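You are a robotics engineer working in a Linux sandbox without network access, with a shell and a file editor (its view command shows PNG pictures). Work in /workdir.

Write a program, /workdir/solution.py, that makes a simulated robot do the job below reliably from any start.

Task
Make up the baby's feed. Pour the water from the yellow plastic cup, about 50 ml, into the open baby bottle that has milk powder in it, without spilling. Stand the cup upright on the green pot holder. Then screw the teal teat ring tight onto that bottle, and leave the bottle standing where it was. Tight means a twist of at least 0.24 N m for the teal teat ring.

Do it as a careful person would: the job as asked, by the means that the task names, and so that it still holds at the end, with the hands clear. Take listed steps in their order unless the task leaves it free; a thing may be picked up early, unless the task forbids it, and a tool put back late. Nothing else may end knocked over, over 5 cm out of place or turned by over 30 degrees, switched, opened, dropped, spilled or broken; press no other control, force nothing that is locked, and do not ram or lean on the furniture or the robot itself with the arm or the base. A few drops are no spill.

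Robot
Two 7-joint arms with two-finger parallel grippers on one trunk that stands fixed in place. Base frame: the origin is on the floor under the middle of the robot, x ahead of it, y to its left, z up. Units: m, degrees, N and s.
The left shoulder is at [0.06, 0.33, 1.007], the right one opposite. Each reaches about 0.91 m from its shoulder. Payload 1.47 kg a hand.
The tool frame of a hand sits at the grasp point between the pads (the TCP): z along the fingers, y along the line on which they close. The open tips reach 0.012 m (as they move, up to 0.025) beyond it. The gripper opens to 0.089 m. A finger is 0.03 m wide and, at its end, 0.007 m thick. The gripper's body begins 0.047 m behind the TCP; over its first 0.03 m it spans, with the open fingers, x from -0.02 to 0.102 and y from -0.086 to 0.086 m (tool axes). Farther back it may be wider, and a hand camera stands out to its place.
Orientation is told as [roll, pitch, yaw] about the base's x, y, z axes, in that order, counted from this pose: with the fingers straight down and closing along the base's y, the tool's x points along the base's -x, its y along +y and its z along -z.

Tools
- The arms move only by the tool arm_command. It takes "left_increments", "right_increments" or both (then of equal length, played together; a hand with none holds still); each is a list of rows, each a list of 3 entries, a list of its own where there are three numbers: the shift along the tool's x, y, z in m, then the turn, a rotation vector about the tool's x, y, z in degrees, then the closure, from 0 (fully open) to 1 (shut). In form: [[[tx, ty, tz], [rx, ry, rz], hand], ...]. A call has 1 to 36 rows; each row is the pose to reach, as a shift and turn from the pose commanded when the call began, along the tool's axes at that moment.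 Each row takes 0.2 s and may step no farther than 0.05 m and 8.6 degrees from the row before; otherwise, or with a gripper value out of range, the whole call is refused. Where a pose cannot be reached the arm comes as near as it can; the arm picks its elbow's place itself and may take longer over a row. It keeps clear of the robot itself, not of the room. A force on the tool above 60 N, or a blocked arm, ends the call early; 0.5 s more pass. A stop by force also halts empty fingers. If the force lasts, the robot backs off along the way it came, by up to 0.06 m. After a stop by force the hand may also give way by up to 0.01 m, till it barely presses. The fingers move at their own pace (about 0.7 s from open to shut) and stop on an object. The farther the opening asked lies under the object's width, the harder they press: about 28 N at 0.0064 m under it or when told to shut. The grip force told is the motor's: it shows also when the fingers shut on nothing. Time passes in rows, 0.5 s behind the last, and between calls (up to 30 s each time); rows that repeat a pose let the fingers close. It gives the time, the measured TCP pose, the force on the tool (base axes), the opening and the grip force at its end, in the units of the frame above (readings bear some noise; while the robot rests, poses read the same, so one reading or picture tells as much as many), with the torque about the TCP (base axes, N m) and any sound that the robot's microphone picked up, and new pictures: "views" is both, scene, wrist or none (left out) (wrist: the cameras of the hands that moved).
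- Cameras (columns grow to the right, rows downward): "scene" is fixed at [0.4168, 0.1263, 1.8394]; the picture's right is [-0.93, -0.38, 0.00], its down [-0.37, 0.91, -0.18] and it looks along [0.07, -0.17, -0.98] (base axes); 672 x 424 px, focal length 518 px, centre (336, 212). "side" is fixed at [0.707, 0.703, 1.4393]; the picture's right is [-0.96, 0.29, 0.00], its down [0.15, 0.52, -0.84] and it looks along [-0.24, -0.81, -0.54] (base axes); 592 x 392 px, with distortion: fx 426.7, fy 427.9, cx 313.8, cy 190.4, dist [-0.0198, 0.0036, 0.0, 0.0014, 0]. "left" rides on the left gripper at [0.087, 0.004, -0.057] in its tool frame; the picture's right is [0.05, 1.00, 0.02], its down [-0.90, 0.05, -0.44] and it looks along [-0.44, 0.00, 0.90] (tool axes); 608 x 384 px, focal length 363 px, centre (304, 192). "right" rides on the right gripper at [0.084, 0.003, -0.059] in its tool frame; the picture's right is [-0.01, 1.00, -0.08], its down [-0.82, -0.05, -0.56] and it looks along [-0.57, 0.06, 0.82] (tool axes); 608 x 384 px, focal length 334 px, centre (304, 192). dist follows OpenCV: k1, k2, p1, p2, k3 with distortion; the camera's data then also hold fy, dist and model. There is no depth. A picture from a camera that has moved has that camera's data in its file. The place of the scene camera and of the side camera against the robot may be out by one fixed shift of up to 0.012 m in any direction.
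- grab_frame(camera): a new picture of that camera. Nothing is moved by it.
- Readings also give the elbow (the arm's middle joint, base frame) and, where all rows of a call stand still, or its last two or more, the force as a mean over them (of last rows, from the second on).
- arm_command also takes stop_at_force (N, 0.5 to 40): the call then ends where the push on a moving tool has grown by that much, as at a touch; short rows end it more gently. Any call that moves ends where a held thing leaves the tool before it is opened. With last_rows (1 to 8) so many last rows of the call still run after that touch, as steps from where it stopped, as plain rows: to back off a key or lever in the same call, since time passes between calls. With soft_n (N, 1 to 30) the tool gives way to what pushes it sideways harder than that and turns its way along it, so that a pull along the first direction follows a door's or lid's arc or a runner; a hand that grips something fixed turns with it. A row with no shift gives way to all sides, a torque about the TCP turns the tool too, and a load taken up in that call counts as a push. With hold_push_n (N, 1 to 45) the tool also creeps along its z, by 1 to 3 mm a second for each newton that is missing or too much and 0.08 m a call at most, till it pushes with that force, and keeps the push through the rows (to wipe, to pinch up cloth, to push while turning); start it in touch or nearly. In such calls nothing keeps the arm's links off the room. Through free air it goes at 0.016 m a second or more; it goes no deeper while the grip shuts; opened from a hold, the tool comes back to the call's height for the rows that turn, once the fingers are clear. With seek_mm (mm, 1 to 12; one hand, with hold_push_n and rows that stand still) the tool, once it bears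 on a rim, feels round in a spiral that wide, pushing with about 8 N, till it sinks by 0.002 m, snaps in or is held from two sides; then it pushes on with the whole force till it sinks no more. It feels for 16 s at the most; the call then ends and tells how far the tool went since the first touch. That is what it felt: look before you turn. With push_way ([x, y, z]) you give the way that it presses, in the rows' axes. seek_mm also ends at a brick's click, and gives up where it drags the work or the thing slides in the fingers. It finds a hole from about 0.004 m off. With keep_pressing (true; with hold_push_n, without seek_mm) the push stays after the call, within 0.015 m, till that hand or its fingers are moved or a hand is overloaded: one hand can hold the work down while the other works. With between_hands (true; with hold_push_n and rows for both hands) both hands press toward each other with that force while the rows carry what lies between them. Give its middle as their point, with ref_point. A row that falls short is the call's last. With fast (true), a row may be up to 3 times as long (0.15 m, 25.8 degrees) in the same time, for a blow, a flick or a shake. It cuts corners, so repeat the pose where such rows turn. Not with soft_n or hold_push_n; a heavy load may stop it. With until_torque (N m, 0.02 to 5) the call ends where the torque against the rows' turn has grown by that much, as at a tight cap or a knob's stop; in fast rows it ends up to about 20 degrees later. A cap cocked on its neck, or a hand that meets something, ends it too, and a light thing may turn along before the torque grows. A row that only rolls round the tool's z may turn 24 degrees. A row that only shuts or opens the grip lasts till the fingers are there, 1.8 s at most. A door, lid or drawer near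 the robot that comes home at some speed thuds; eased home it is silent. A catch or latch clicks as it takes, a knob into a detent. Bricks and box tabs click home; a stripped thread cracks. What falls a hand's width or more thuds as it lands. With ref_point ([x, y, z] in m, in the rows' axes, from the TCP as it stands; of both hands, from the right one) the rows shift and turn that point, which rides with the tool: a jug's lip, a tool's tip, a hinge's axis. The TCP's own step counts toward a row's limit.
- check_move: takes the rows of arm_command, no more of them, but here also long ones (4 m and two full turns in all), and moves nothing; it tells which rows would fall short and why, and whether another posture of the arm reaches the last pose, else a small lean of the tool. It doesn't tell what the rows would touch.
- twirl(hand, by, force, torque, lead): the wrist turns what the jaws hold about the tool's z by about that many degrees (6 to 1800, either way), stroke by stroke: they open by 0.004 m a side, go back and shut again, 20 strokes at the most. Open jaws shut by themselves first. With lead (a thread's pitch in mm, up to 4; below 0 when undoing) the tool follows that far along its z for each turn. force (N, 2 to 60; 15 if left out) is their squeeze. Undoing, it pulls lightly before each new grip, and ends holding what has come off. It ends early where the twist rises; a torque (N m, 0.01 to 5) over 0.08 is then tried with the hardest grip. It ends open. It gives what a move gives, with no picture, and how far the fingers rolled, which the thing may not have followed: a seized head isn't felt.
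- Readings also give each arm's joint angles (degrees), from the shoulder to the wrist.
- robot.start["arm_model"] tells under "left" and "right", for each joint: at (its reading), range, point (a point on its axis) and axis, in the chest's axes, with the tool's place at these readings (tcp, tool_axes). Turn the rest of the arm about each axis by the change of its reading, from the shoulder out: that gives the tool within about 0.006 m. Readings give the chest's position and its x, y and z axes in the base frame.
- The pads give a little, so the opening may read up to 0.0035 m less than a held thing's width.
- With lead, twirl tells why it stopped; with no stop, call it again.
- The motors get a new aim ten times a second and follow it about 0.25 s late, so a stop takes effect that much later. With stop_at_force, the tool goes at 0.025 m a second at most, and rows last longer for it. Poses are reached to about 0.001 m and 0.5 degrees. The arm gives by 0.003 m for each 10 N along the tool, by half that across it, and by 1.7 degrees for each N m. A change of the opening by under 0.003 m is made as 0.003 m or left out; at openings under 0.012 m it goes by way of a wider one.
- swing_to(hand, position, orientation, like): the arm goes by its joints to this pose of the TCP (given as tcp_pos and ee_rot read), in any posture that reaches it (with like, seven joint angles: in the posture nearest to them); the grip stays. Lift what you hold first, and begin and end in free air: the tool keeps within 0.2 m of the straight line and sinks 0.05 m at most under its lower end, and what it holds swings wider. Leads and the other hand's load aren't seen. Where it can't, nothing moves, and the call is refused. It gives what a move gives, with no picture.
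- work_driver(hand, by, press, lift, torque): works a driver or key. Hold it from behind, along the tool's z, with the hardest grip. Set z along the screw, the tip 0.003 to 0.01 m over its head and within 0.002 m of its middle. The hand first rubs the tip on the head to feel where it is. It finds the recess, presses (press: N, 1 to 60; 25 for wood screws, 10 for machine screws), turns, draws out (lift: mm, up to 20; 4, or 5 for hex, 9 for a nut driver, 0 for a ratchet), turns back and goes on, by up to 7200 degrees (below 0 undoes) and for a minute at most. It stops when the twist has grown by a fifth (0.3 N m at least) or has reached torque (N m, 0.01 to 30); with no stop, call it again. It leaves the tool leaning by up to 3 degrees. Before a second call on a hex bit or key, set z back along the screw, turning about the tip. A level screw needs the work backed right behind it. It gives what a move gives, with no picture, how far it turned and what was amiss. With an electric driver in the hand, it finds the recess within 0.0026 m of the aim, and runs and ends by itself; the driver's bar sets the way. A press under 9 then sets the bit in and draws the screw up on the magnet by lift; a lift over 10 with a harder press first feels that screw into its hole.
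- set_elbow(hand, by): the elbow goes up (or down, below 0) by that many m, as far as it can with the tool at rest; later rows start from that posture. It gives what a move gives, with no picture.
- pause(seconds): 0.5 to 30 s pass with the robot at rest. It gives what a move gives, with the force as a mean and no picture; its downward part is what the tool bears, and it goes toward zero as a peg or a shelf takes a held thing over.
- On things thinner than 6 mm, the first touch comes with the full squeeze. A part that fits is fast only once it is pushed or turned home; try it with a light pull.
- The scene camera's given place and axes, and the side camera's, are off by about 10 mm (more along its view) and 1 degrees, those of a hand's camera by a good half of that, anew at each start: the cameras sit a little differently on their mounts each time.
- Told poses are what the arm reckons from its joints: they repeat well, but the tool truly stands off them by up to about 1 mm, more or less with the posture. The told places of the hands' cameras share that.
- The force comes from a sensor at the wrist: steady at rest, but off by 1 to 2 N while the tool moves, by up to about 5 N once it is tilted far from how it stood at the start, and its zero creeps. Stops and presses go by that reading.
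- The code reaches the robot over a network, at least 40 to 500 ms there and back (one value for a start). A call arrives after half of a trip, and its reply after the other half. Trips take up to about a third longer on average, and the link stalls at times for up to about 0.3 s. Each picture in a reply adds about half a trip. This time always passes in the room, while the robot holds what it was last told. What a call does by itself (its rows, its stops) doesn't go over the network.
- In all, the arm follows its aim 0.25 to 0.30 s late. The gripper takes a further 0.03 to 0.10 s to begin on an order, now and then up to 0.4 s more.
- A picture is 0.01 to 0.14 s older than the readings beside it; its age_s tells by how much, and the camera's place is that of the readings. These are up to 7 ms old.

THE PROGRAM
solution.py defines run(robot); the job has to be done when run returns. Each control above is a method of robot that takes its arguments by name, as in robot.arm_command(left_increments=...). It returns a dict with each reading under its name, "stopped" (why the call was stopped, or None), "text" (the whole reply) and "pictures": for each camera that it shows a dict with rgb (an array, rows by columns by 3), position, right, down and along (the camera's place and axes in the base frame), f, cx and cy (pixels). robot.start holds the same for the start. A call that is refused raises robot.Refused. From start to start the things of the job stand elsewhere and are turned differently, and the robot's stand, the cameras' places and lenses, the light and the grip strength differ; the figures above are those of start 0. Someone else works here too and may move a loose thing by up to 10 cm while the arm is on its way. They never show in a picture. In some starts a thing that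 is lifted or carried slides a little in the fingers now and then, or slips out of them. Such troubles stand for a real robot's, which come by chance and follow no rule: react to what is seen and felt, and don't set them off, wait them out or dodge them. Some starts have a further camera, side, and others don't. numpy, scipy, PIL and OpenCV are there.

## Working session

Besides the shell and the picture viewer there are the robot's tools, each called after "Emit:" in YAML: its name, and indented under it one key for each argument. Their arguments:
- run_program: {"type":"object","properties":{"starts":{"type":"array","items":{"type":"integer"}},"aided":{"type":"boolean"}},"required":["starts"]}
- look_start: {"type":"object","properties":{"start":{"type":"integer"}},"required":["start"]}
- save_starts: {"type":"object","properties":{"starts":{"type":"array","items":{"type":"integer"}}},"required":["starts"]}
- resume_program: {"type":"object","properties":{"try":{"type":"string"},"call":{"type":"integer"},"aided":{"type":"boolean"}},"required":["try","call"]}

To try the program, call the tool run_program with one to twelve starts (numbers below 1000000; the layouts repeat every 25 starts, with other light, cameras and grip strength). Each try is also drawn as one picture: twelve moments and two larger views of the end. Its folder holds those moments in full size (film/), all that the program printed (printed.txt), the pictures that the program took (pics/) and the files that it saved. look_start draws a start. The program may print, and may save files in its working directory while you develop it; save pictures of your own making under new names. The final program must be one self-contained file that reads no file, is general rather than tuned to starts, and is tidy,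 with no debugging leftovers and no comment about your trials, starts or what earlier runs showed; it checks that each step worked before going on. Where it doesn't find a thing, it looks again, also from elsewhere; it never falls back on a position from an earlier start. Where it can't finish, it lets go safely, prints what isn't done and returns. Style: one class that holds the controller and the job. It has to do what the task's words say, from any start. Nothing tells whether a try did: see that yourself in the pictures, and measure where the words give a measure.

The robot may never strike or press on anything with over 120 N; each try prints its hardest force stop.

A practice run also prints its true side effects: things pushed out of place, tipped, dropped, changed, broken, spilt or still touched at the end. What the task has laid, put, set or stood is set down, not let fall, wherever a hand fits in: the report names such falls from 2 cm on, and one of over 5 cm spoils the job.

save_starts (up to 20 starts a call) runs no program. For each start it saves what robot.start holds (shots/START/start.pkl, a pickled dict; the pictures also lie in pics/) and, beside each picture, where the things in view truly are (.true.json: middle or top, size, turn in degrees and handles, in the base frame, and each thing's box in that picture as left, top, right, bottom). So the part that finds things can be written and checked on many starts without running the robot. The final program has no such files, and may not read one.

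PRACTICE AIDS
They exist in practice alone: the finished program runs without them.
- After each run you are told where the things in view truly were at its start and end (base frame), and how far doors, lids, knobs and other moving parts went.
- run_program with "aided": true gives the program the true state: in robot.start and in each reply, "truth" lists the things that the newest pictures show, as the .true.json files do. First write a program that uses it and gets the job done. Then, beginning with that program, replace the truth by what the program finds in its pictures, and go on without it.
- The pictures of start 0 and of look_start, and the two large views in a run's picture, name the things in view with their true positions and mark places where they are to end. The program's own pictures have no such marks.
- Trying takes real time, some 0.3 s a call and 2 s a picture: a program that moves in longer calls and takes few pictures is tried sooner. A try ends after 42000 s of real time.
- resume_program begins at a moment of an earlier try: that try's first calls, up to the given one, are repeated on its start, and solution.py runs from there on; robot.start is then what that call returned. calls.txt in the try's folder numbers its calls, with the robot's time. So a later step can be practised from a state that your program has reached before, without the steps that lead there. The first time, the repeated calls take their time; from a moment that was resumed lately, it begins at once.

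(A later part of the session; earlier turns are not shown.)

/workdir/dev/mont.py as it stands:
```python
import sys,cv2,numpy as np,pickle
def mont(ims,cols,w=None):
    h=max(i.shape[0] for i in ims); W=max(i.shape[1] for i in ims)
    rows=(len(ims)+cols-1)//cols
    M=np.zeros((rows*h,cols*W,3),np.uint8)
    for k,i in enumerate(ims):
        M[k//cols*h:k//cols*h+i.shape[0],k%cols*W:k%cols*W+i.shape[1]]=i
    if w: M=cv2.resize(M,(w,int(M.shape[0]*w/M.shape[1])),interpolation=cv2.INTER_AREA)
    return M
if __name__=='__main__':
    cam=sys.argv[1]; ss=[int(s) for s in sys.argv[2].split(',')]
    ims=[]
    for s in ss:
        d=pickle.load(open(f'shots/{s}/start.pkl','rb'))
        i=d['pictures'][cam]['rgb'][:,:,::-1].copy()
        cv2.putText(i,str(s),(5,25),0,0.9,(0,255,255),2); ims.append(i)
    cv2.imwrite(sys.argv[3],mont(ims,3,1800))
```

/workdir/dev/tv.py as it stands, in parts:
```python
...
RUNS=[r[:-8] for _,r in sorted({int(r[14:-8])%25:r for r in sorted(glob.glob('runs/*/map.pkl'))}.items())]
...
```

```bash
cd /workdir && cat dev/src/e_job.py
```

```text
    # ---------------------------------------------------------------- looking

    def sweep(self, hand, middle, offset):
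        """Pictures of the counter round the work from one hand, taken high over it."""
        views, inward = [], INWARD[hand]
        toward = min(inward * self.polar(hand, middle)[0], 48) + offset
        for bearing, reach, height, turn, dip in SURVEY:
            bearing += toward
            x, y, _ = self.shoulder(hand) + reach * along(inward * bearing)
            pose = np.array([x, y, height, inward * (bearing + turn), 0, dip])
            try:
                self.swing(hand, self.inverse(hand, np.radians([bearing, 0, 0, 90, 0, 60, -turn]), pose, 30)[0][0], 180)
            except self.robot.Refused:
                continue
            views.append(self.look(hand, learn_cast=True))
        self.swing(hand, PARKED, 180)
        return views

    def survey(self):
        """With both hands empty, find the things and the obstacles; each time from somewhat other places."""
        for hand in HANDS:
            self.swing(hand, PARKED, 180)
        views = [self.look("scene", learn_cast=True)]
        seen = [self.fit_mat(views), *self.marks(views, "ring", self.top, 1)]
        seen = [place for place in seen if place is not None] or [np.array([np.mean(MAP_X), 0, 0])]
        offset = self.random.uniform(-12, 4) if self.surveys else 0
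        self.surveys += 1
        for hand in HANDS:
            views += self.sweep(hand, np.mean(seen, 0), offset)
        self.calibrate(views)
        self.capped = self.tight or self.poured and self.find_capped(views) is not None
        self.ring_turn *= self.capped
        needed, self.place = {"mat", "cup", "bottle"} | (set() if self.tight else {"ring"}), {}
        for name in ("mat", "cup", "bottle", "jar") + (() if self.tight else ("ring",)):
            place = self.find(views, name)
            if place is not None:
                self.place[name] = place
        self.ring_axis = UP
        if "ring" in needed - self.place.keys() and (place := self.find_stray_ring(views)) is not None:
            self.place["ring"] = place
        self.map_obstacles(views, np.mean(seen, 0))
        if needed - self.place.keys():
            raise RuntimeError("not seen standing: " + ", ".join(sorted(needed - self.place.keys())))
        if not self.bottle_shifted:
            self.home = self.place["bottle"]

    def check(self, views, name, tolerance=0.012):
        """Take over where fresh views show a thing, unless it has gone from its place."""
        place = self.refit(views, name, self.place[name])
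        if place is None or distance(place, self.place[name]) > tolerance:
            raise RuntimeError(f"the {name} is not where it was expected")
        self.place[name] = place

    def ways_to_watch(self, hand, target):
        """Postures from which this hand's camera sees a point past the other arm."""
        other = OTHER[hand]
        bearing = self.polar(hand, target)[0]
        options = np.array(list(itertools.product(range(-60, 61, 20), (40, 55, 70), (0.3, 0.4, 0.5, 0.65))))
        eyes = np.array([target - far * axes_of([0, 0, 0, bearing + turn, 0, slope])[:, 2]
                         for turn, slope, far in options])
        poses = np.c_[eyes, bearing + options[:, 0], np.zeros(len(eyes)), options[:, 1] - 22]
        poses[:, :3] -= axes_of(poses) @ CAMERA_ON_HAND
        seeds = [[INWARD[hand] * self.polar(hand, eye)[0], 0, 0, 100, 0, 30, 0] for eye in eyes]
        postures, costs = self.trace(hand, self.inverse(hand, np.radians(seeds), poses, 25)[0], poses[:, None], OPEN)
        costs[self.clearance(hand, postures, OPEN) < 0.06] = np.inf
        sight = np.linspace(target, eyes, 30)[2:]
        centres, radii = self.body(other, self.posture(other), self.width(other), self.held.get(other))
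        gaps = (cdist(sight.reshape(-1, 3), centres[0]) - radii).min(1).reshape(sight.shape[:2]).min(0)
        costs += 100 * np.maximum(0, 0.04 - gaps) + 3 * options[:, 2] + 0.2 * (postures[:, [2, 4, 6]] ** 2).sum(1)
        return self.ranked(costs, posture=postures)

    def watch(self, hand, name):
        """Find a thing again with the free hand and the scene camera. True if it is still at its place."""
        before, views = self.place[name], [self.look("scene")]
        place = None
        for way in self.ways_to_watch(hand, before + (name == "bottle") * LIP_HEIGHT * UP)[:12:4]:
            self.travel(hand, way.posture)
            views.append(self.look(hand))
            place = self.refit(views, name, before)
            place = self.find(views, name) if place is None else place
            if place is not None:
                break
        self.travel(hand, PARKED)
        if place is None:
            raise RuntimeError(f"the {name} is out of sight")
        self.place[name] = place
        return distance(place, before) < 0.01

    def measure_cup(self, hand):
        """See how the cup sits in the fingers. Gives the view."""
        load, view = self.held[hand], self.look(hand)
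        pivot = load.foot @ upright(load.dip)

        def stance(values):
            axis = upright(load.dip + values[3])
            return load.foot + pivot * (axis - upright(load.dip)) + values[:3], axis

        self.update_load(hand, view, stance, (0.01, 0.001, 0.01, 5))
        return view

    def water_share(self, hand):
        """See how the cup sits in the fingers. Gives the share of its inside that water turns from yellow to grey."""
        view, load, pose = self.measure_cup(hand), self.held[hand], self.measured(hand)
        radius, height = OUTLINE["cup"][1]
        mouth = self.circles([(0.85 * radius, height)], foot_of(pose, load), axes_of(pose) @ upright(load.dip))
        inside = self.covered(view, mouth) > 0
        saturation = np.float32(view["hsv"][..., 1])
        return opened(inside & (saturation < 0.7 * np.percentile(saturation[inside], 70)), 6).sum() / inside.sum()

    def measure_ring(self, hand):
        """See how the ring sits in the fingers. Gives the view."""
        load, view = self.held[hand], self.look(hand)
        self.update_load(hand, view, lambda values: (load.foot + values[:3], upright(load.dip + values[3])),
                         (0.004, 0.001, 0.003, 3))
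        if abs(load.dip - 90) < 3:
            load.dip = 90
        return view

    def update_load(self, hand, view, stance, priors):
        load, pose = self.held[hand], self.measured(hand)

        def in_room(values):
            foot, axis = stance(values)
            return pose[:3] + axes_of(pose) @ foot, axes_of(pose) @ axis

        values = self.fit_outline([view], load.name, in_room, np.array(priors))
        if values is None:
            raise RuntimeError(f"the {load.name} is not seen in the {hand} hand")
        load.foot, load.dip = stance(values)[0], load.dip + values[3]

    # ---------------------------------------------------------------- handling

    @staticmethod
    def first(ways, purpose):
        if not ways or ways[0] is None:
            raise RuntimeError("there is no clear way to " + purpose)
        return ways[0]

    def state(self, hand):
        """Pose, posture and load of a hand that carries something, as plans begin with them."""
        pose, bearing = self.aim[hand].copy(), self.polar(hand, self.aim[hand])[0]
        pose[3] = bearing + wrap(pose[3] - bearing)
        return pose, self.posture(hand), self.held[hand]

    def grasp(self, way):
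        hand, name = way.hand, way.load.name
        self.travel(hand, way.entry)
        self.grip(hand, APPROACH_OPENING[name])
        if np.isinf(self.trace(hand, self.posture(hand), [way.path], self.opening[hand], ignore=[name])[1][0]):
            raise RuntimeError(f"the {hand} arm cannot go on to the {name} from this posture")
        self.move(hand, way.path[:2])
        planned = self.place[name]
        self.check([self.look(hand)], name)
        end = shifted(way.path[-1], self.place[name] - planned)
        self.astride[hand] = name
        if self.move(hand, self.retreat(hand, end)[1::-1], 0.06, stop_at_force=8):
            raise RuntimeError(f"the {hand} hand touched something on its way to the {name}")
        self.squeeze(hand, name)

    def pick(self, way):
        self.grasp(way)
        del self.astride[way.hand]
        self.held[way.hand] = way.load
        if way.load.name == "ring":
            self.ring_axis, self.capped = UP, False

    def release(self, hand):
        """Open the fingers and draw them back. Gives a view of what they let go, taken on the way out."""
        self.grip(hand, APPROACH_OPENING[self.astride[hand]])
        _, back, hover = self.retreat(hand, self.aim[hand])
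        self.move(hand, [back], 0.08)
        del self.astride[hand]
        view = self.look(hand)
        self.move(hand, [hover])
        return view

    def carry(self, hand, path):
        self.move(hand, path, 0.15, 30)

    def bring_over(self, hand, foot):
        ways = self.ways_to_stand(hand, *self.state(hand), foot)
        self.carry(hand, self.first(ways, "put the " + self.held[hand].name + " down").path)

    def set_down(self, hand, foot):
        """Lower the load on a place under it, let go, and see that it stands there."""
        load = self.held[hand]
        if load.name == "cup":
            self.measure_cup(hand)
        end = standing_pose(load, foot, self.aim[hand][3])
        self.move(hand, [shifted(end, 0.025 * UP)], 0.1)
        self.touch_down(hand, end[2])
        self.astride[hand], self.place[load.name] = self.held.pop(hand).name, foot
        self.check([self.release(hand)], load.name, 0.025)

    def shift(self, name, foot):
        way = self.first([self.plan_shift(name, foot)], "move the " + name)
        self.pick(way)
        self.bottle_shifted |= name == "bottle"
        self.bring_over(way.hand, foot)
        if name == "bottle":
            self.bottle_turn += wrap(self.aim[way.hand][3] - way.path[-1, 3])
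        self.set_down(way.hand, foot)
        self.travel(way.hand, PARKED)

    def clear_hands(self):
        """Put down what is carried, let go of what is held, and park the arms."""
        for hand in sorted(HANDS, key=lambda hand: -self.aim[hand][2]):
            if hand in self.held:
                self.put_aside(hand)
            elif hand in self.astride:
                self.release(hand)
            elif self.aim[hand][2] < self.top + HOVER - 0.01:
                self.move(hand, self.retreat(hand, shifted(self.aim[hand], STAND_OFF * axes_of(self.aim[hand])[:, 2]))[2:])
            self.travel(hand, PARKED)

    def put_aside(self, hand):
        load = self.held[hand]
        spots = [self.place["mat"]] if load.name == "cup" and self.poured else []
        for spot in itertools.chain(spots, itertools.islice(self.free_spots(load.name), 12)):
            if self.ways_to_stand(hand, *self.state(hand), spot):
                self.bring_over(hand, spot)
                return self.set_down(hand, spot)
        raise RuntimeError(f"there is no place to put the {load.name}")

    # ---------------------------------------------------------------- the job

    def make_handy(self, pouring, capping):
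        """Bring the bottle to where the hands can work on it, unless they can where it is. True if they now can."""
        def cost_at(spot):
            cost = self.cost_if(self.plan_capping, bottle=spot, cup=self.place["mat"]) if capping else 0
            return cost + (self.cost_if(self.plan_pouring, bottle=spot) if pouring and np.isfinite(cost) else 0)

        cost_now = cost_at(self.place["bottle"])
        spot = self.handier_spot("bottle", cost_at, cost_now)
        if spot is not None:
            self.shift("bottle", spot)
        return spot is not None or np.isfinite(cost_now)

    def bring_near(self, name):
        """Stand a thing upright on a free and handy spot. If the bottle is in the way, that is shifted first."""
        def cost_at(bottle):
            spot = next(spot for spot in self.free_spots(name) if distance(spot, bottle) > 0.12)
            return self.cost_if(lambda: self.plan_shift(name, spot), bottle=bottle)

        spot = self.handier_spot(name, lambda spot: 0, np.inf)
        if spot is None:
            self.shift("bottle", self.first([self.handier_spot("bottle", cost_at, np.inf)], "get at the " + name))
            spot = self.handier_spot(name, lambda spot: 0, np.inf)
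        self.shift(name, self.first([spot], "move the " + name))

    def pour(self):
        if not self.make_handy(True, True) and not self.make_handy(True, False):
            self.bring_near("cup")
            self.make_handy(True, False)
        grasp = self.first([self.plan_pouring()], "pour")
        hand = grasp.hand
        self.pick(grasp)
        for _ in range(3):
            way = self.first(self.ways_to_pour(hand, *self.state(hand)), "pour")
            self.carry(hand, way.path)
            if self.watch(OTHER[hand], "bottle"):
                return self.empty_cup(hand, way.option)
        raise RuntimeError("the bottle does not stay at its place")

    def tilt_to(self, hand, option, tilt, rate):
        """Tilt the cup about its lip, evenly at so many degrees a second but for the first and the last rows."""
        load, now = self.held[hand], abs(self.aim[hand][4])
        self.move(hand, [self.pouring_pose(load, *option, now)], 0.04, 10)
        ramp = np.array([0.15, 0.5, 0.85])
        shares = np.cumsum(np.r_[ramp, np.ones(max(0, round(abs(tilt - now) / rate / ROW_SECONDS) - 3)), ramp[::-1]])
        self.follow(hand, [self.pouring_pose(load, *option, now + (tilt - now) * share) for share in shares / shares[-1]])

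    def empty_cup(self, hand, option):
        """Aim the lip while the water still stays in, then pour in one even stream."""
        try:
            self.measure_cup(hand)
            self.tilt_to(hand, option, 45, 12)
            self.measure_cup(hand)
            self.tilt_to(hand, option, FLOW_TILT, 6)
            before = self.water_share(hand)
            self.tilt_to(hand, option, FULL_TILT, POURING_RATE)
            self.readings = self.robot.pause(seconds=3)
            self.tilt_to(hand, option, FLOW_TILT, 20)
            after = self.water_share(hand)
            self.poured = after < max(0.03, before / 2)
        finally:
            if hand in self.held:
                self.tilt_to(hand, option, 0, 20)
        self.measure_cup(hand)
        if not self.poured:
            raise RuntimeError("water is left in the cup")

    def stand_cup(self):
        if not self.holder("cup"):
            self.pick(self.first([self.plan_shift("cup", self.place["mat"])], "move the cup"))
        hand = self.holder("cup")
        for _ in range(3):
            self.bring_over(hand, self.place["mat"])
            if self.watch(OTHER[hand], "mat"):
                break
        self.set_down(hand, self.place["mat"])
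        self.travel(hand, PARKED)

    def cap(self):
        if not self.capped and (self.ring_axis is not UP or not self.make_handy(False, True)):
            self.bring_near("ring")
            self.make_handy(False, True)
        hold = self.first([self.plan_capping()], "screw the ring on")
        holder, hand, heading = hold.hand, OTHER[hold.hand], hold.path[-1, 3]
        self.grasp(hold)
        self.check([self.look(holder)], "bottle")
        grasp = self.first(self.ways_to_fetch_ring(hand, heading), "fetch the ring")
        if self.ring_turn > 0:
            self.grasp(grasp)
        else:
            self.pick(grasp)
            self.carry(hand, self.first(self.ways_to_cap(hand, *self.state(hand), heading), "bring the ring").path)
            heading = self.aim[hand][3]
            self.seat(hand)
        self.screw(hand, heading)
        self.release(hand)
        self.travel(hand, PARKED)
        self.check([self.release(holder)], "bottle")
        self.travel(holder, PARKED)

    def seat(self, hand):
        """Lower the ring over the neck, as both hands' cameras show it, till it rests on the thread."""
        load, heading, views = self.held[hand], self.aim[hand][3], [self.look(OTHER[hand]), self.measure_ring(hand)]
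        for view in views:
            view["clear"] *= 1 - self.covered(view, self.circles(PAINTED["ring"], foot_of(self.aim[hand], load)))
        foot, _ = max((self.fit_bottle(views, self.place["bottle"] + rise * UP, 0.005)
                       for rise in np.linspace(-0.003, 0.003, 13)), key=lambda fit: fit[1])
        for offset in (0, -0.003, 0.003):
            over = standing_pose(load, foot + offset * along(heading) + (LIP_HEIGHT + 0.012) * UP, heading)
            self.move(hand, [over], 0.05)
            self.touch_down(hand, over[2] - 0.012, beyond=0.016)
            if foot_of(self.aim[hand], load)[2] - foot[2] > RING_SEATED + 0.003:
                self.follow(hand, [self.aim[hand]] * 3, hold_push_n=TOUCH_FORCE, seek_mm=5)
                self.aim[hand] = self.measured(hand)
            self.measure_ring(hand)
            seated = foot_of(self.aim[hand], load)
            if seated[2] - foot[2] < RING_SEATED + 0.0035 and abs(load.dip - over[5]) < 6:
                self.place["ring"] = np.r_[(seated + foot)[:2] / 2, seated[2]]
                self.astride[hand], self.capped = self.held.pop(hand).name, True
                return
            self.move(hand, [shifted(self.aim[hand], 0.02 * UP)], 0.05)
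            self.measure_ring(hand)
        raise RuntimeError("the ring does not go down over the neck")

    def twist(self, hand):
        self.readings = self.robot.pause(seconds=0.5)
        return self.readings[hand + "_ft_torque"][2]

    def regrip_ring(self, hand, heading):
        """Let the ring go, turn the hand to a heading and take the ring again. Gives the twist read without it."""
        self.grip(hand, RING_LOOSE)
        self.move(hand, [np.r_[self.place["ring"] + STROKE_HEIGHT * UP, heading, 0, 90]], spin=40)
        slack = self.twist(hand)
        self.squeeze(hand, "ring")
        return slack

    def turn_ring(self, hand, angle, step, **options):
        """Turn the ring down its thread, or up by an angle below zero. True if it resisted as the options ask."""
        start = self.aim[hand]
        sinking = THREAD_LEAD / 360 * (angle < 0 or self.place["ring"][2] > self.top + RING_HOME)
        end = start - angle * np.array([0, 0, sinking, 1, 0, 0])
        resisted = self.follow(hand, np.linspace(start, end, round(abs(angle) / step) + 1)[1:], **options)
        turned = wrap(start[3] - self.aim[hand][3])
        self.ring_turn += turned
        self.place["ring"] = self.place["ring"] - turned * sinking * UP
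        return resisted

    def screw(self, hand, heading):
        """Turn the ring down, stroke by stroke, till it resists with the wanted twist."""
        straining = 0
        while not self.tight:
            if self.ring_turn > MOST_TURN:
                raise RuntimeError("the ring does not come tight")
            slack, stroke_end = self.regrip_ring(hand, heading + STROKE / 2), self.ring_turn + STROKE
            resisted = self.turn_ring(hand, STROKE, 5, until_torque=LEAST_TORQUE)
            while resisted and self.ring_turn < stroke_end + 3 and not self.tight:
                self.turn_ring(hand, 3, 1.5)
                twist = self.twist(hand) - slack
                straining = straining + 3 if twist > LEAST_TORQUE else 0
                if twist > TIGHT_TORQUE and self.ring_turn < LEAST_TURN:
                    self.unscrew(hand, heading)
                    raise RuntimeError("the ring jammed high on the thread")
                self.tight = self.ring_turn >= LEAST_TURN and (twist > TIGHT_TORQUE or straining > 30)
        del self.place["ring"]

    def unscrew(self, hand, heading):
        while self.ring_turn > 0:
            self.regrip_ring(hand, heading - STROKE / 2)
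            self.turn_ring(hand, -STROKE, 5)
        self.ring_turn = 0.0

    def cup_on_mat(self):
        return not self.holder("cup") and distance(self.place["cup"], self.place["mat"]) < 0.04

    def work(self):
        """Do, in order, the steps that are still open."""
        self.survey()
        if not self.poured:
            self.pour()
        if not self.cup_on_mat():
            self.cup_stood = False
            self.stand_cup()
        self.cup_stood = True
        if not self.tight:
            self.cap()
        for _ in range(3):
            if distance(self.place["bottle"], self.home) < 0.01:
                self.bottle_shifted = False
                return
            self.shift("bottle", self.home)
        raise RuntimeError("the bottle is not back at its place")

    def run(self):
        for attempt in range(ATTEMPTS + 1):
            try:
                if self.distances is not None:
                    self.clear_hands()
                if attempt < ATTEMPTS:
                    self.work()
                break
            except (RuntimeError, self.robot.Refused) as trouble:
                print("Trouble:", trouble)
        steps = {"pouring the water": self.poured, "standing the cup on the pot holder": self.cup_stood,
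                 "screwing the ring tight": self.tight, "putting the bottle back": not self.bottle_shifted}
        undone = [step for step, done in steps.items() if not done]
        print("Not done: " + ", ".join(undone) if undone else "The feed is made up.")


def run(robot):
    FeedMaker(robot).run()
```

```bash
cd /workdir && cat dev/mock.py dev/recorder.py dev/tv.py dev/ed.py dev/pics.py
```

```text
"kinematic dry run of the job on stored maps"
import sys; sys.path.insert(0,'dev')
from tv import *
import traceback
class Robot:
    class Refused(Exception): pass
    def __init__(s,f): s.f=f; s.start=f.robot.start; s.q={h:PARKED.copy() for h in HANDS}; s.w=dict.fromkeys(HANDS,OPEN); s.t=0; s.turn=0; s.n=0
    def rep(s,stopped=None):
        r={'stopped':stopped}; s.n+=1
        for h in HANDS:
            p,R,_,_=s.f.forward(h,s.q[h]); r[h+'_tcp_pos']=p[0]; r[h+'_ee_rot']=Rotation.from_matrix(R[0]@FINGERS_DOWN).as_euler('xyz',degrees=True)
            r[h+'_joint angles']=np.degrees(s.q[h]); r[h+'_grip_width']=s.w[h]; r[h+'_ft_torque']=[0,0,.6*(s.turn>10 and s.w[h]<.05)]; r[h+'_force']=[0,0,0]
        return r
    def pause(s,seconds): return s.rep()
    def swing_to(s,hand,position,orientation,like): s.q[hand]=np.radians(like); s.t+=2.5; return s.rep()
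    def arm_command(s,stop_at_force=None,until_torque=None,**k):
        (key,rows),=k.items(); h=key.split('_')[0]; p,R,_,_=s.f.forward(h,s.q[h]); last=(np.zeros(3),Rotation.identity()); stop=None; assert 0<len(rows)<=36
        for t,r,c in rows:
            Q=Rotation.from_rotvec(r,degrees=True); st=(last[1].inv()*Q).as_rotvec(degrees=True); assert np.linalg.norm(t-last[0])<=.05 and np.linalg.norm(st)<=(24 if np.abs(st[:2]).max()<.01 else 8.6),(t,r); last=(np.array(t),Q)
            pose=pose_of(p[0]+R[0]@t,R[0]@Q.as_matrix()); s.q[h]=s.f.inverse(h,s.q[h],pose,4)[0][0]; s.t+=.2
            L=s.f.held.get(h)
            if stop_at_force and L and foot_of(pose,L)[2]-s.f.top<{'ring':.0855,'cup':.012,'bottle':0}[L.name]: stop='force'; break
        w=(1-c)*OPEN; s.w[h]=w+SQUEEZE if any(abs(w+SQUEEZE-g)<1e-6 for g in GRIP_WIDTH.values()) else w; s.t+=.7
        if until_torque: s.turn+=1; stop='torque' if s.turn>10 else None
        return s.rep(stop)
def dry(run,mod=None):
    f=loadmap(run); f.robot=Robot(f); f.readings=f.robot.rep(); f.aim={h:f.measured(h) for h in HANDS}; log=[]
    if mod: mod(f)
    f.home=f.place['bottle']
    f.survey=f.look=f.measure_cup=f.measure_ring=f.glance=lambda *a,**k:{'clear':1}; f.refit=lambda v,n,near:near; f.water_share=f.covered=lambda *a:0; f.fit_bottle=lambda v,p,r:(f.place['bottle'],1)
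    g0=f.grasp; f.grasp=lambda w:(log.append('%s:%s%.1f'%(w.load.name[0],w.hand[0],w.cost)),g0(w))
    e0=f.empty_cup; f.empty_cup=lambda h,o:(log.append('pour%d,%d,%.2f'%o),e0(h,o))
    s0=f.shift; f.shift=lambda n,p,t=0:(log.append('shift %s %s'%(n,(p[:2]*100).astype(int))),s0(n,p,t))
    t=time.time()
    try: f.work(); res='OK'
    except RuntimeError as e: res='FAIL %s @%s'%(e,[x.name for x in traceback.extract_tb(e.__traceback__)][2:])
    print(run.split('start')[1],*log,'turn%d'%f.bottle_turn,res,'%ds %dcalls cpu%.0f'%(f.robot.t,f.robot.n,time.time()-t),flush=True); return f
if __name__=='__main__':
    for run in RUNS:
        if len(sys.argv)<2 or run[14:] in sys.argv: dry(run)


import pickle, traceback, time, functools
np.set_printoptions(precision=1, suppress=True, linewidth=250)
NAMES={'cup':'plastic cup','bottle':'baby bottle','ring':'teal teat ring','jar':'milk powder jar','mat':'pot holder'}
class Spy:
    def __init__(s,robot): s.robot=robot; s.start=robot.start; s.Refused=robot.Refused; s.T={}; s.shots=[]; s.last=robot.start; s.out=open('log.txt','w'); s.raw=open('raw.txt','w')
    def log(s,*a): print('%.0f'%s.last['time_s'],*a,file=s.out,flush=True); print('#',*a,file=s.raw)
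    def __getattr__(s,n):
        def call(**k):
            try: r=getattr(s.robot,n)(**k)
            except s.Refused as e: s.log('REFUSED',n,e,k.get('hand'),np.array(k.get('like',[])),s.last.get(str(k.get('hand'))+'_joint angles')); raise
            s.n=getattr(s,'count',0)+1; s.count=s.n
            for t in r.get('truth') or []: s.T[t['name']]=t
            if n=='grab_frame':
                p=dict(r['pictures'][k['camera']]); p.update(cam=k['camera'],truth=r.get('truth'),read={a:b for a,b in s.last.items() if a not in('pictures','truth','text','arm_model')},tag=[x.name for x in traceback.extract_stack() if x.name not in('call','look','w','run','work','<listcomp>','<module>')][-3:]); s.shots.append(p)
            else:
                s.last=r; h=k.get('hand') or next((a.split('_')[0] for a in k if a.endswith('increments')),s.h); s.h=h
                print(s.n,r['time_s'],n[:5],h[0],*[r[h+x] for x in('_tcp_pos','_ee_rot','_force','_ft_torque','_grip_width','_grasp_force')],np.array(r[h+'_joint angles']).astype(int),r['stopped'] or '',file=s.raw,flush=True)
                extra={a:b for a,b in r.items() if not a.startswith(('left','right','chest','text','truth','pictures','time_s','stopped'))}
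                if extra: s.log('EXTRA',extra)
                if n=='swing_to' and np.abs(np.array(k['like'])-r[h+'_joint angles']).max()>15: s.log('SWING OFF',h,np.array(k['like']),r[h+'_joint angles'])
            return r
        return call
    count=0; h='left'
def run(robot):
    global ATTEMPTS; ATTEMPTS=3
    spy=Spy(robot); f=FeedMaker(spy); t0=time.time()
    def err(n,p): return None if p is None or NAMES[n] not in spy.T else (p[:2]-spy.T[NAMES[n]]['centre'][:2])*1e3
    def hook(name,after=None,before=None):
        g=getattr(f,name)
        def w(*a,**k):
            if before: spy.log(name,'call',spy.count,'pic',len(spy.shots),*before(*a))
            r=g(*a,**k)
            if after and not (name=='find' and r is not None): spy.log(' ',name,*after(r,*a))
            return r
        setattr(f,name,w)
    def mapped(r,*a):
        if f.surveys==1:
            pickle.dump((f.top,f.mount),open('cal.pkl','wb')); pickle.dump((f.place,f.distances.astype(np.float16),f.from_edge),open('map.pkl','wb')); pickle.dump((spy.T,{k:v for k,v in robot.start.items() if k!='pictures'}),open('truth.pkl','wb'))
        return ['top %.4f'%f.top,spy.T and spy.T['milk powder jar']['foot_top_z'][0],*[x for n,p in f.place.items() for x in(n,(p[:2]*1e3).astype(int),err(n,p))]]
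    def loaded(r,h,*a):
        L=f.held[h]; P=f.measured(h); t=spy.T.get(NAMES[L.name]); ax=axes_of(P)@upright(L.dip)
        return [L.name,L.foot*1e3,'dip%.1f q%.1f w%.1f'%(L.dip,f.quality,f.width(h)*1e3)]+([] if not t else ['err',(foot_of(P,L)+ax*t['size'][2]/2-t['centre'])*1e3,'tilt %.1f/%s'%(np.degrees(np.arccos(ax[2])),t['tilt'])])
    hook('map_obstacles',mapped); hook('update_load',loaded)
    hook('refit',lambda r,v,n,near:[n,'pic',len(spy.shots)-1,None if r is None else (r-near)[:2]*1e3,'err',err(n,r),'q%.2f'%f.quality])
    hook('grasp',lambda r,w:['w%.1f'%(f.width(w.hand)*1e3)],lambda w:[w.load.name,w.hand,'%.1f'%w.cost,w.path[-1,3:],np.degrees(w.posture).astype(int)])
    hook('shift',None,lambda n,p,*a:[n,p*1e3]); hook('empty_cup',None,lambda h,o:[np.array(o)*[1,1,100]]); hook('seat',None,lambda *a:[])
    hook('touch_down',lambda r,h,z,*a:['%.1f'%((f.aim[h][2]-z)*1e3)]); hook('screw',lambda r,*a:[f.readings[spy.h+'_ft_torque'],'%.0f'%f.ring_turn],lambda *a:[])
    hook('water_share',lambda r,h:['%.2f'%r]); hook('clear_hands',None,lambda:[]); hook('find',lambda r,v,n:[n,None] if r is None else [n])
    try: f.run()
    finally:
        spy.log('end real %.0f'%(time.time()-t0)); pickle.dump(spy.shots,open('shots.pkl','wb'))
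import sys,pickle,glob,types,time; sys.path.insert(0,'dev')
from mont import mont
import numpy as np
np.set_printoptions(precision=1,suppress=True,linewidth=220)
exec(''.join(open(f).read() for f in sorted(glob.glob('dev/src/*.py'))))
MAT_HEIGHT=0.012
if not hasattr(FeedMaker,'body'): FeedMaker.body=lambda s,h,q,w:(s.forward(h,q)[2],np.full(7,.08))
NAMES={'cup':'plastic cup','bottle':'baby bottle','ring':'teal teat ring','jar':'milk powder jar','mat':'pot holder'}
def foot(t): return np.array([*t['centre'][:2],t['foot_top_z'][0]])
def load(run,n=None):
    S=[p for p in pickle.load(open(run+'/shots.pkl','rb')) if p['cam']!='side'][:n]; T,start=pickle.load(open(run+'/truth.pkl','rb'))
    f=FeedMaker(types.SimpleNamespace(start=start)); V=[]
    for p in S: f.readings=p['read']; V.append(f.view_of(p['cam'],p,True))
    try: f.top,f.mount=pickle.load(open(run+'/cal.pkl','rb'))
    except FileNotFoundError: f.calibrate(V); pickle.dump((f.top,f.mount),open(run+'/cal.pkl','wb'))
    f.T=T; f.true={k:foot(T[n]) for k,n in NAMES.items()}
    return f,V
RUNS=[r[:-8] for _,r in sorted({int(r[14:-8])%25:r for r in sorted(glob.glob('runs/*/map.pkl'))}.items())]
def loadmap(run):
    T,start=pickle.load(open(run+'/truth.pkl','rb')); f=FeedMaker(types.SimpleNamespace(start=start))
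    f.top,f.mount=pickle.load(open(run+'/cal.pkl','rb')); f.place,f.distances,f.from_edge=pickle.load(open(run+'/map.pkl','rb')); f.distances=f.distances.astype(np.float32)
    f.readings=dict(start,**{h+'_joint angles':np.degrees(PARKED) for h in HANDS}); f.T=T
    return f
def why(f,hand,q,path,opening,**kw):
    "first reason for which a single path fails"
    path=np.array(path)
    for leg in range(1,len(path)):
        for t in np.linspace(0,1,12)[1:]:
            pose=path[leg-1]+(path[leg]-path[leg-1])*t; r,e=f.inverse(hand,q,pose,4); d=np.degrees(r[0]); g=f.clearance(hand,r,opening,**kw)[0]
            lo,hi=np.degrees(f.arms[hand]['range']); lo[3],hi[3]=ELBOW_RANGE; m=np.minimum(d-lo,hi-d)
            if e[0]>.002 or g<.004 or m.min()<3:
                c,ra=f.body(hand,r,opening,kw.get('load')); ig=list(kw.get('ignore',()))+([kw['load'].name] if kw.get('load') else []); gg=(f.room(c,ig)-ra)[0,:-2]
                return None,'leg%d %.1f e%.0f gap%.0f(room %.0f sph%d) J%d=%d'%(leg,t,e[0]*1e3,g*1e3,gg.min()*1e3,gg.argmin(),m.argmin()+1,d[m.argmin()])
            q=r
    return q,'ok %s'%np.degrees(q[0]).astype(int).tolist()
def replay(run):
    run='runs/'+run.replace('_','_start'); f,V=load(run,19); f.S=pickle.load(open(run+'/shots.pkl','rb')); f.place=pickle.load(open(run+'/map.pkl','rb'))[0]
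    def view(i):
        p=f.S[i]; f.readings=p['read']; f.T.update({t['name']:t for t in p['truth'] or []}); return f.view_of(p['cam'],p,False)
    f.view=view; f.V=V; return f
def overlay(f,v,name,foot,axis):
    im=np.clip(v['rgb'],0,255).astype(np.uint8)[:,:,::-1].copy(); P=f.project(v,f.circles(PAINTED[name],foot,axis))
    for u in P: cv2.circle(im,tuple(np.clip(u,-999,999).round().astype(int)),1,(0,0,255),-1)
    for u in f.edge_pixels(v,name,foot,axis,.007):
        cv2.circle(im,tuple(u.round().astype(int)),1,(255,0,0),-1)
    cv2.drawContours(im,cv2.findContours(v['clear'].astype(np.uint8),1,1)[0],-1,(0,255,0)); return im
def drawmap(f,scale=3):
    H=(np.asarray(f.distances,np.float32)<1e-4).sum(0); im=cv2.applyColorMap(np.clip(H*11,0,255).astype(np.uint8),cv2.COLORMAP_TURBO); im[H==0]=255; im[f.from_edge<0]=200
    im=cv2.resize(im,None,fx=scale,fy=scale,interpolation=0)
    px=lambda p:(int((p[1]-MAP_Y[0])/CELL*scale),int((p[0]-MAP_X[0])/CELL*scale))
    for n,p in f.place.items(): cv2.circle(im,px(p),int((OUTLINE[n][1][0] if n in OUTLINE else .08)/CELL*scale),{'cup':(0,200,255),'bottle':(0,0,255),'ring':(200,200,0),'jar':(90,90,90),'mat':(0,150,0)}[n],2)
    for h in HANDS: cv2.circle(im,px(f.shoulder(h)),8,(0,0,0),-1)
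    return im
import re,glob
def sub(old,new,count=1):
    hits=[f for f in glob.glob('/workdir/dev/src/*.py') if old in open(f).read()]
    assert len(hits)==1,(len(hits),old); t=open(hits[0]).read(); assert count==0 or t.count(old)==count,(t.count(old),old)
    open(hits[0],'w').write(t.replace(old,new))
def method(name,new):
    "replace method name by the text new"
    for f in glob.glob('/workdir/dev/src/*.py'):
        t=open(f).read(); m=re.search(r'^(    @staticmethod\n)?    def %s\(.*?(?=^    (?:def |@|# --)|^\S|\Z)'%name,t,re.S|re.M)
        if m: open(f,'w').write(t[:m.start()]+(new.strip('\n')+'\n\n' if new else '')+t[m.end():]); return
    raise KeyError(name)
import sys,pickle,cv2; sys.path.insert(0,'dev')
from mont import mont
ims=[]
for a in sys.argv[2:]:
    run,idx=a.split(':'); S=pickle.load(open(f'runs/{run.replace("_","_start")}/shots.pkl','rb'))
    for i in idx.split(','):
        for j in ([k for k,p in enumerate(S) if i in p['tag']] if not i[0].isdigit() else range(int(i.split('-')[0]),int(i.split('-')[-1])+1)):
            im=S[j]['rgb'][:,:,::-1].copy(); cv2.putText(im,f'{run[4:]} {j} '+' '.join(S[j]['tag'][-2:]),(5,25),0,0.8,(255,0,255),2); ims.append(cv2.resize(im,(608,384)))
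c=int(sys.argv[1]); cv2.imwrite('dev/m1.png',mont(ims,c,min(1800,608*c)))
```

```bash
cd /workdir && sed -i 's/f.shift=lambda n,p,t=0:(log.append(\(.*\)),s0(n,p,t))/f.shift=lambda n,p:(log.append(\1),s0(n,p))/' dev/mock.py && grep -n "s0=f.shift" dev/mock.py && python - <<'E'
import sys; sys.path.insert(0,'dev')
from tv import *
print([r[5:] for r in RUNS])
E
```

```text
33:    s0=f.shift; f.shift=lambda n,p:(log.append('shift %s %s'%(n,(p[:2]*100).astype(int))),s0(n,p))
['017_start1000', '026_start1026', '015_start1002', '015_start1003', '015_start1004', '015_start1005', '026_start1031', '015_start1007', '015_start1008', '017_start1009', '015_start1010', '017_start1011', '017_start1012', '026_start1013', '017_start1014', '026_start1040', '026_start1016', '026_start1017', '026_start1018', '012_start20', '026_start1021', '026_start1022', '026_start1023', '026_start1049']
```

```bash
cd /workdir && export OMP_NUM_THREADS=1 OPENBLAS_NUM_THREADS=1; (python dev/mock.py 1000 1026 1002 1003 1004 1005 1031 1007 1008 1009 1010 1011 > /tmp/m1.txt 2>&1 &  python dev/mock.py 1012 1013 1014 1040 1016 1017 1018 20 1021 1022 1023 1049 > /tmp/m2.txt 2>&1; wait); cat /tmp/m1.txt /tmp/m2.txt
```

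```text
1000 c:l1.0 pour42,1,0.07 b:l1.9 r:r1.6 turn0 OK 213s 109calls cpu15
1026 shift bottle [ 42 -24] b:l0.7 c:l0.9 pour-118,-1,0.07 b:l1.6 r:r1.3 shift bottle [ 60 -25] b:l0.3 turn0 OK 281s 138calls cpu14
1002 shift bottle [54  0] b:r0.8 c:l1.5 pour-20,1,0.12 b:l1.9 r:r1.6 shift bottle [ 70 -24] b:l0.4 turn0 OK 282s 138calls cpu12
1003 c:r1.1 pour51,1,0.12 b:l1.5 r:r1.2 turn0 OK 218s 110calls cpu11
1004 shift bottle [52  1] b:r0.7 c:l1.5 pour-64,-1,0.07 b:l1.9 r:r1.4 shift bottle [ 78 -17] b:r0.7 turn0 OK 293s 141calls cpu20
1005 c:r1.4 pour-8,-1,0.12 b:l2.8 r:r2.2 turn0 OK 223s 110calls cpu15
1031 shift bottle [50 19] b:l0.6 c:l1.4 pour42,1,0.04 b:r1.5 r:l1.3 shift bottle [71 51] b:l0.4 turn0 OK 279s 136calls cpu17
1007 c:l1.0 pour-104,-1,0.07 b:l2.0 r:r1.4 turn0 OK 229s 114calls cpu11
1008 c:r1.0 pour80,1,0.07 b:l1.6 r:r1.3 turn0 OK 221s 111calls cpu11
1009 shift bottle [52 -8] b:r0.7 c:l1.4 pour2,1,0.04 b:l1.5 r:r1.3 shift bottle [81 -9] b:r0.3 turn0 OK 287s 141calls cpu15
1010 shift bottle [56 11] b:r2.5 c:l1.1 pour36,1,0.12 b:l1.8 r:r1.6 shift bottle [88 -3] b:r1.3 turn-6 OK 303s 144calls cpu32
1011 c:l1.0 pour16,1,0.04 b:l1.5 r:r1.3 turn0 OK 214s 108calls cpu12
1012 c:l0.9 pour25,1,0.07 b:l3.7 r:r3.1 turn0 OK 218s 111calls cpu16
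1013 c:l1.2 pour3,1,0.12 b:l1.8 r:r1.7 turn0 OK 220s 111calls cpu13
1014 shift bottle [40 19] b:r1.0 c:l1.5 pour52,1,0.12 b:l2.0 r:r1.7 shift bottle [81 -4] b:r1.0 turn0 OK 297s 141calls cpu32
1040 shift bottle [52 13] b:l1.9 c:l1.1 pour36,1,0.12 b:l2.0 r:r1.7 shift bottle [82  9] b:l1.2 turn0 OK 282s 138calls cpu13
1016 c:r0.9 pour77,1,0.07 b:l1.8 r:r1.2 turn0 OK 220s 111calls cpu10
1017 shift bottle [ 52 -12] b:r1.3 c:l1.0 pour15,1,0.04 b:l1.5 r:r1.3 shift bottle [ 91 -15] turn-3 FAIL there is no clear way to move the bottle @['<lambda>', 'shift', 'first'] 256s 125calls cpu12
1018 shift bottle [ 34 -34] b:r3.8 c:l1.4 pour-112,-1,0.12 b:l2.2 r:r2.0 shift bottle [ 71 -56] b:r2.7 turn0 OK 292s 138calls cpu47
20 c:r1.4 pour-71,-1,0.12 b:l1.5 r:r1.2 turn0 OK 223s 111calls cpu11
1021 c:l1.1 pour-24,1,0.04 b:l1.6 r:r1.3 turn0 OK 215s 108calls cpu12
1022 shift bottle [ 42 -28] b:r0.9 c:r1.5 pour-68,-1,0.12 b:l1.6 r:r1.3 shift bottle [ 69 -24] b:r0.9 turn0 OK 281s 138calls cpu17
1023 c:l0.9 pour9,1,0.04 b:l1.5 r:r1.2 turn0 OK 212s 109calls cpu13
1049 shift bottle [48 21] b:l1.5 c:l1.6 pour-75,-1,0.12 b:r1.5 r:l1.2 shift bottle [71 46] b:l3.6 turn0 FAIL the left arm found no clear way @['<lambda>', 'shift', 'travel'] 277s 136calls cpu17
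```

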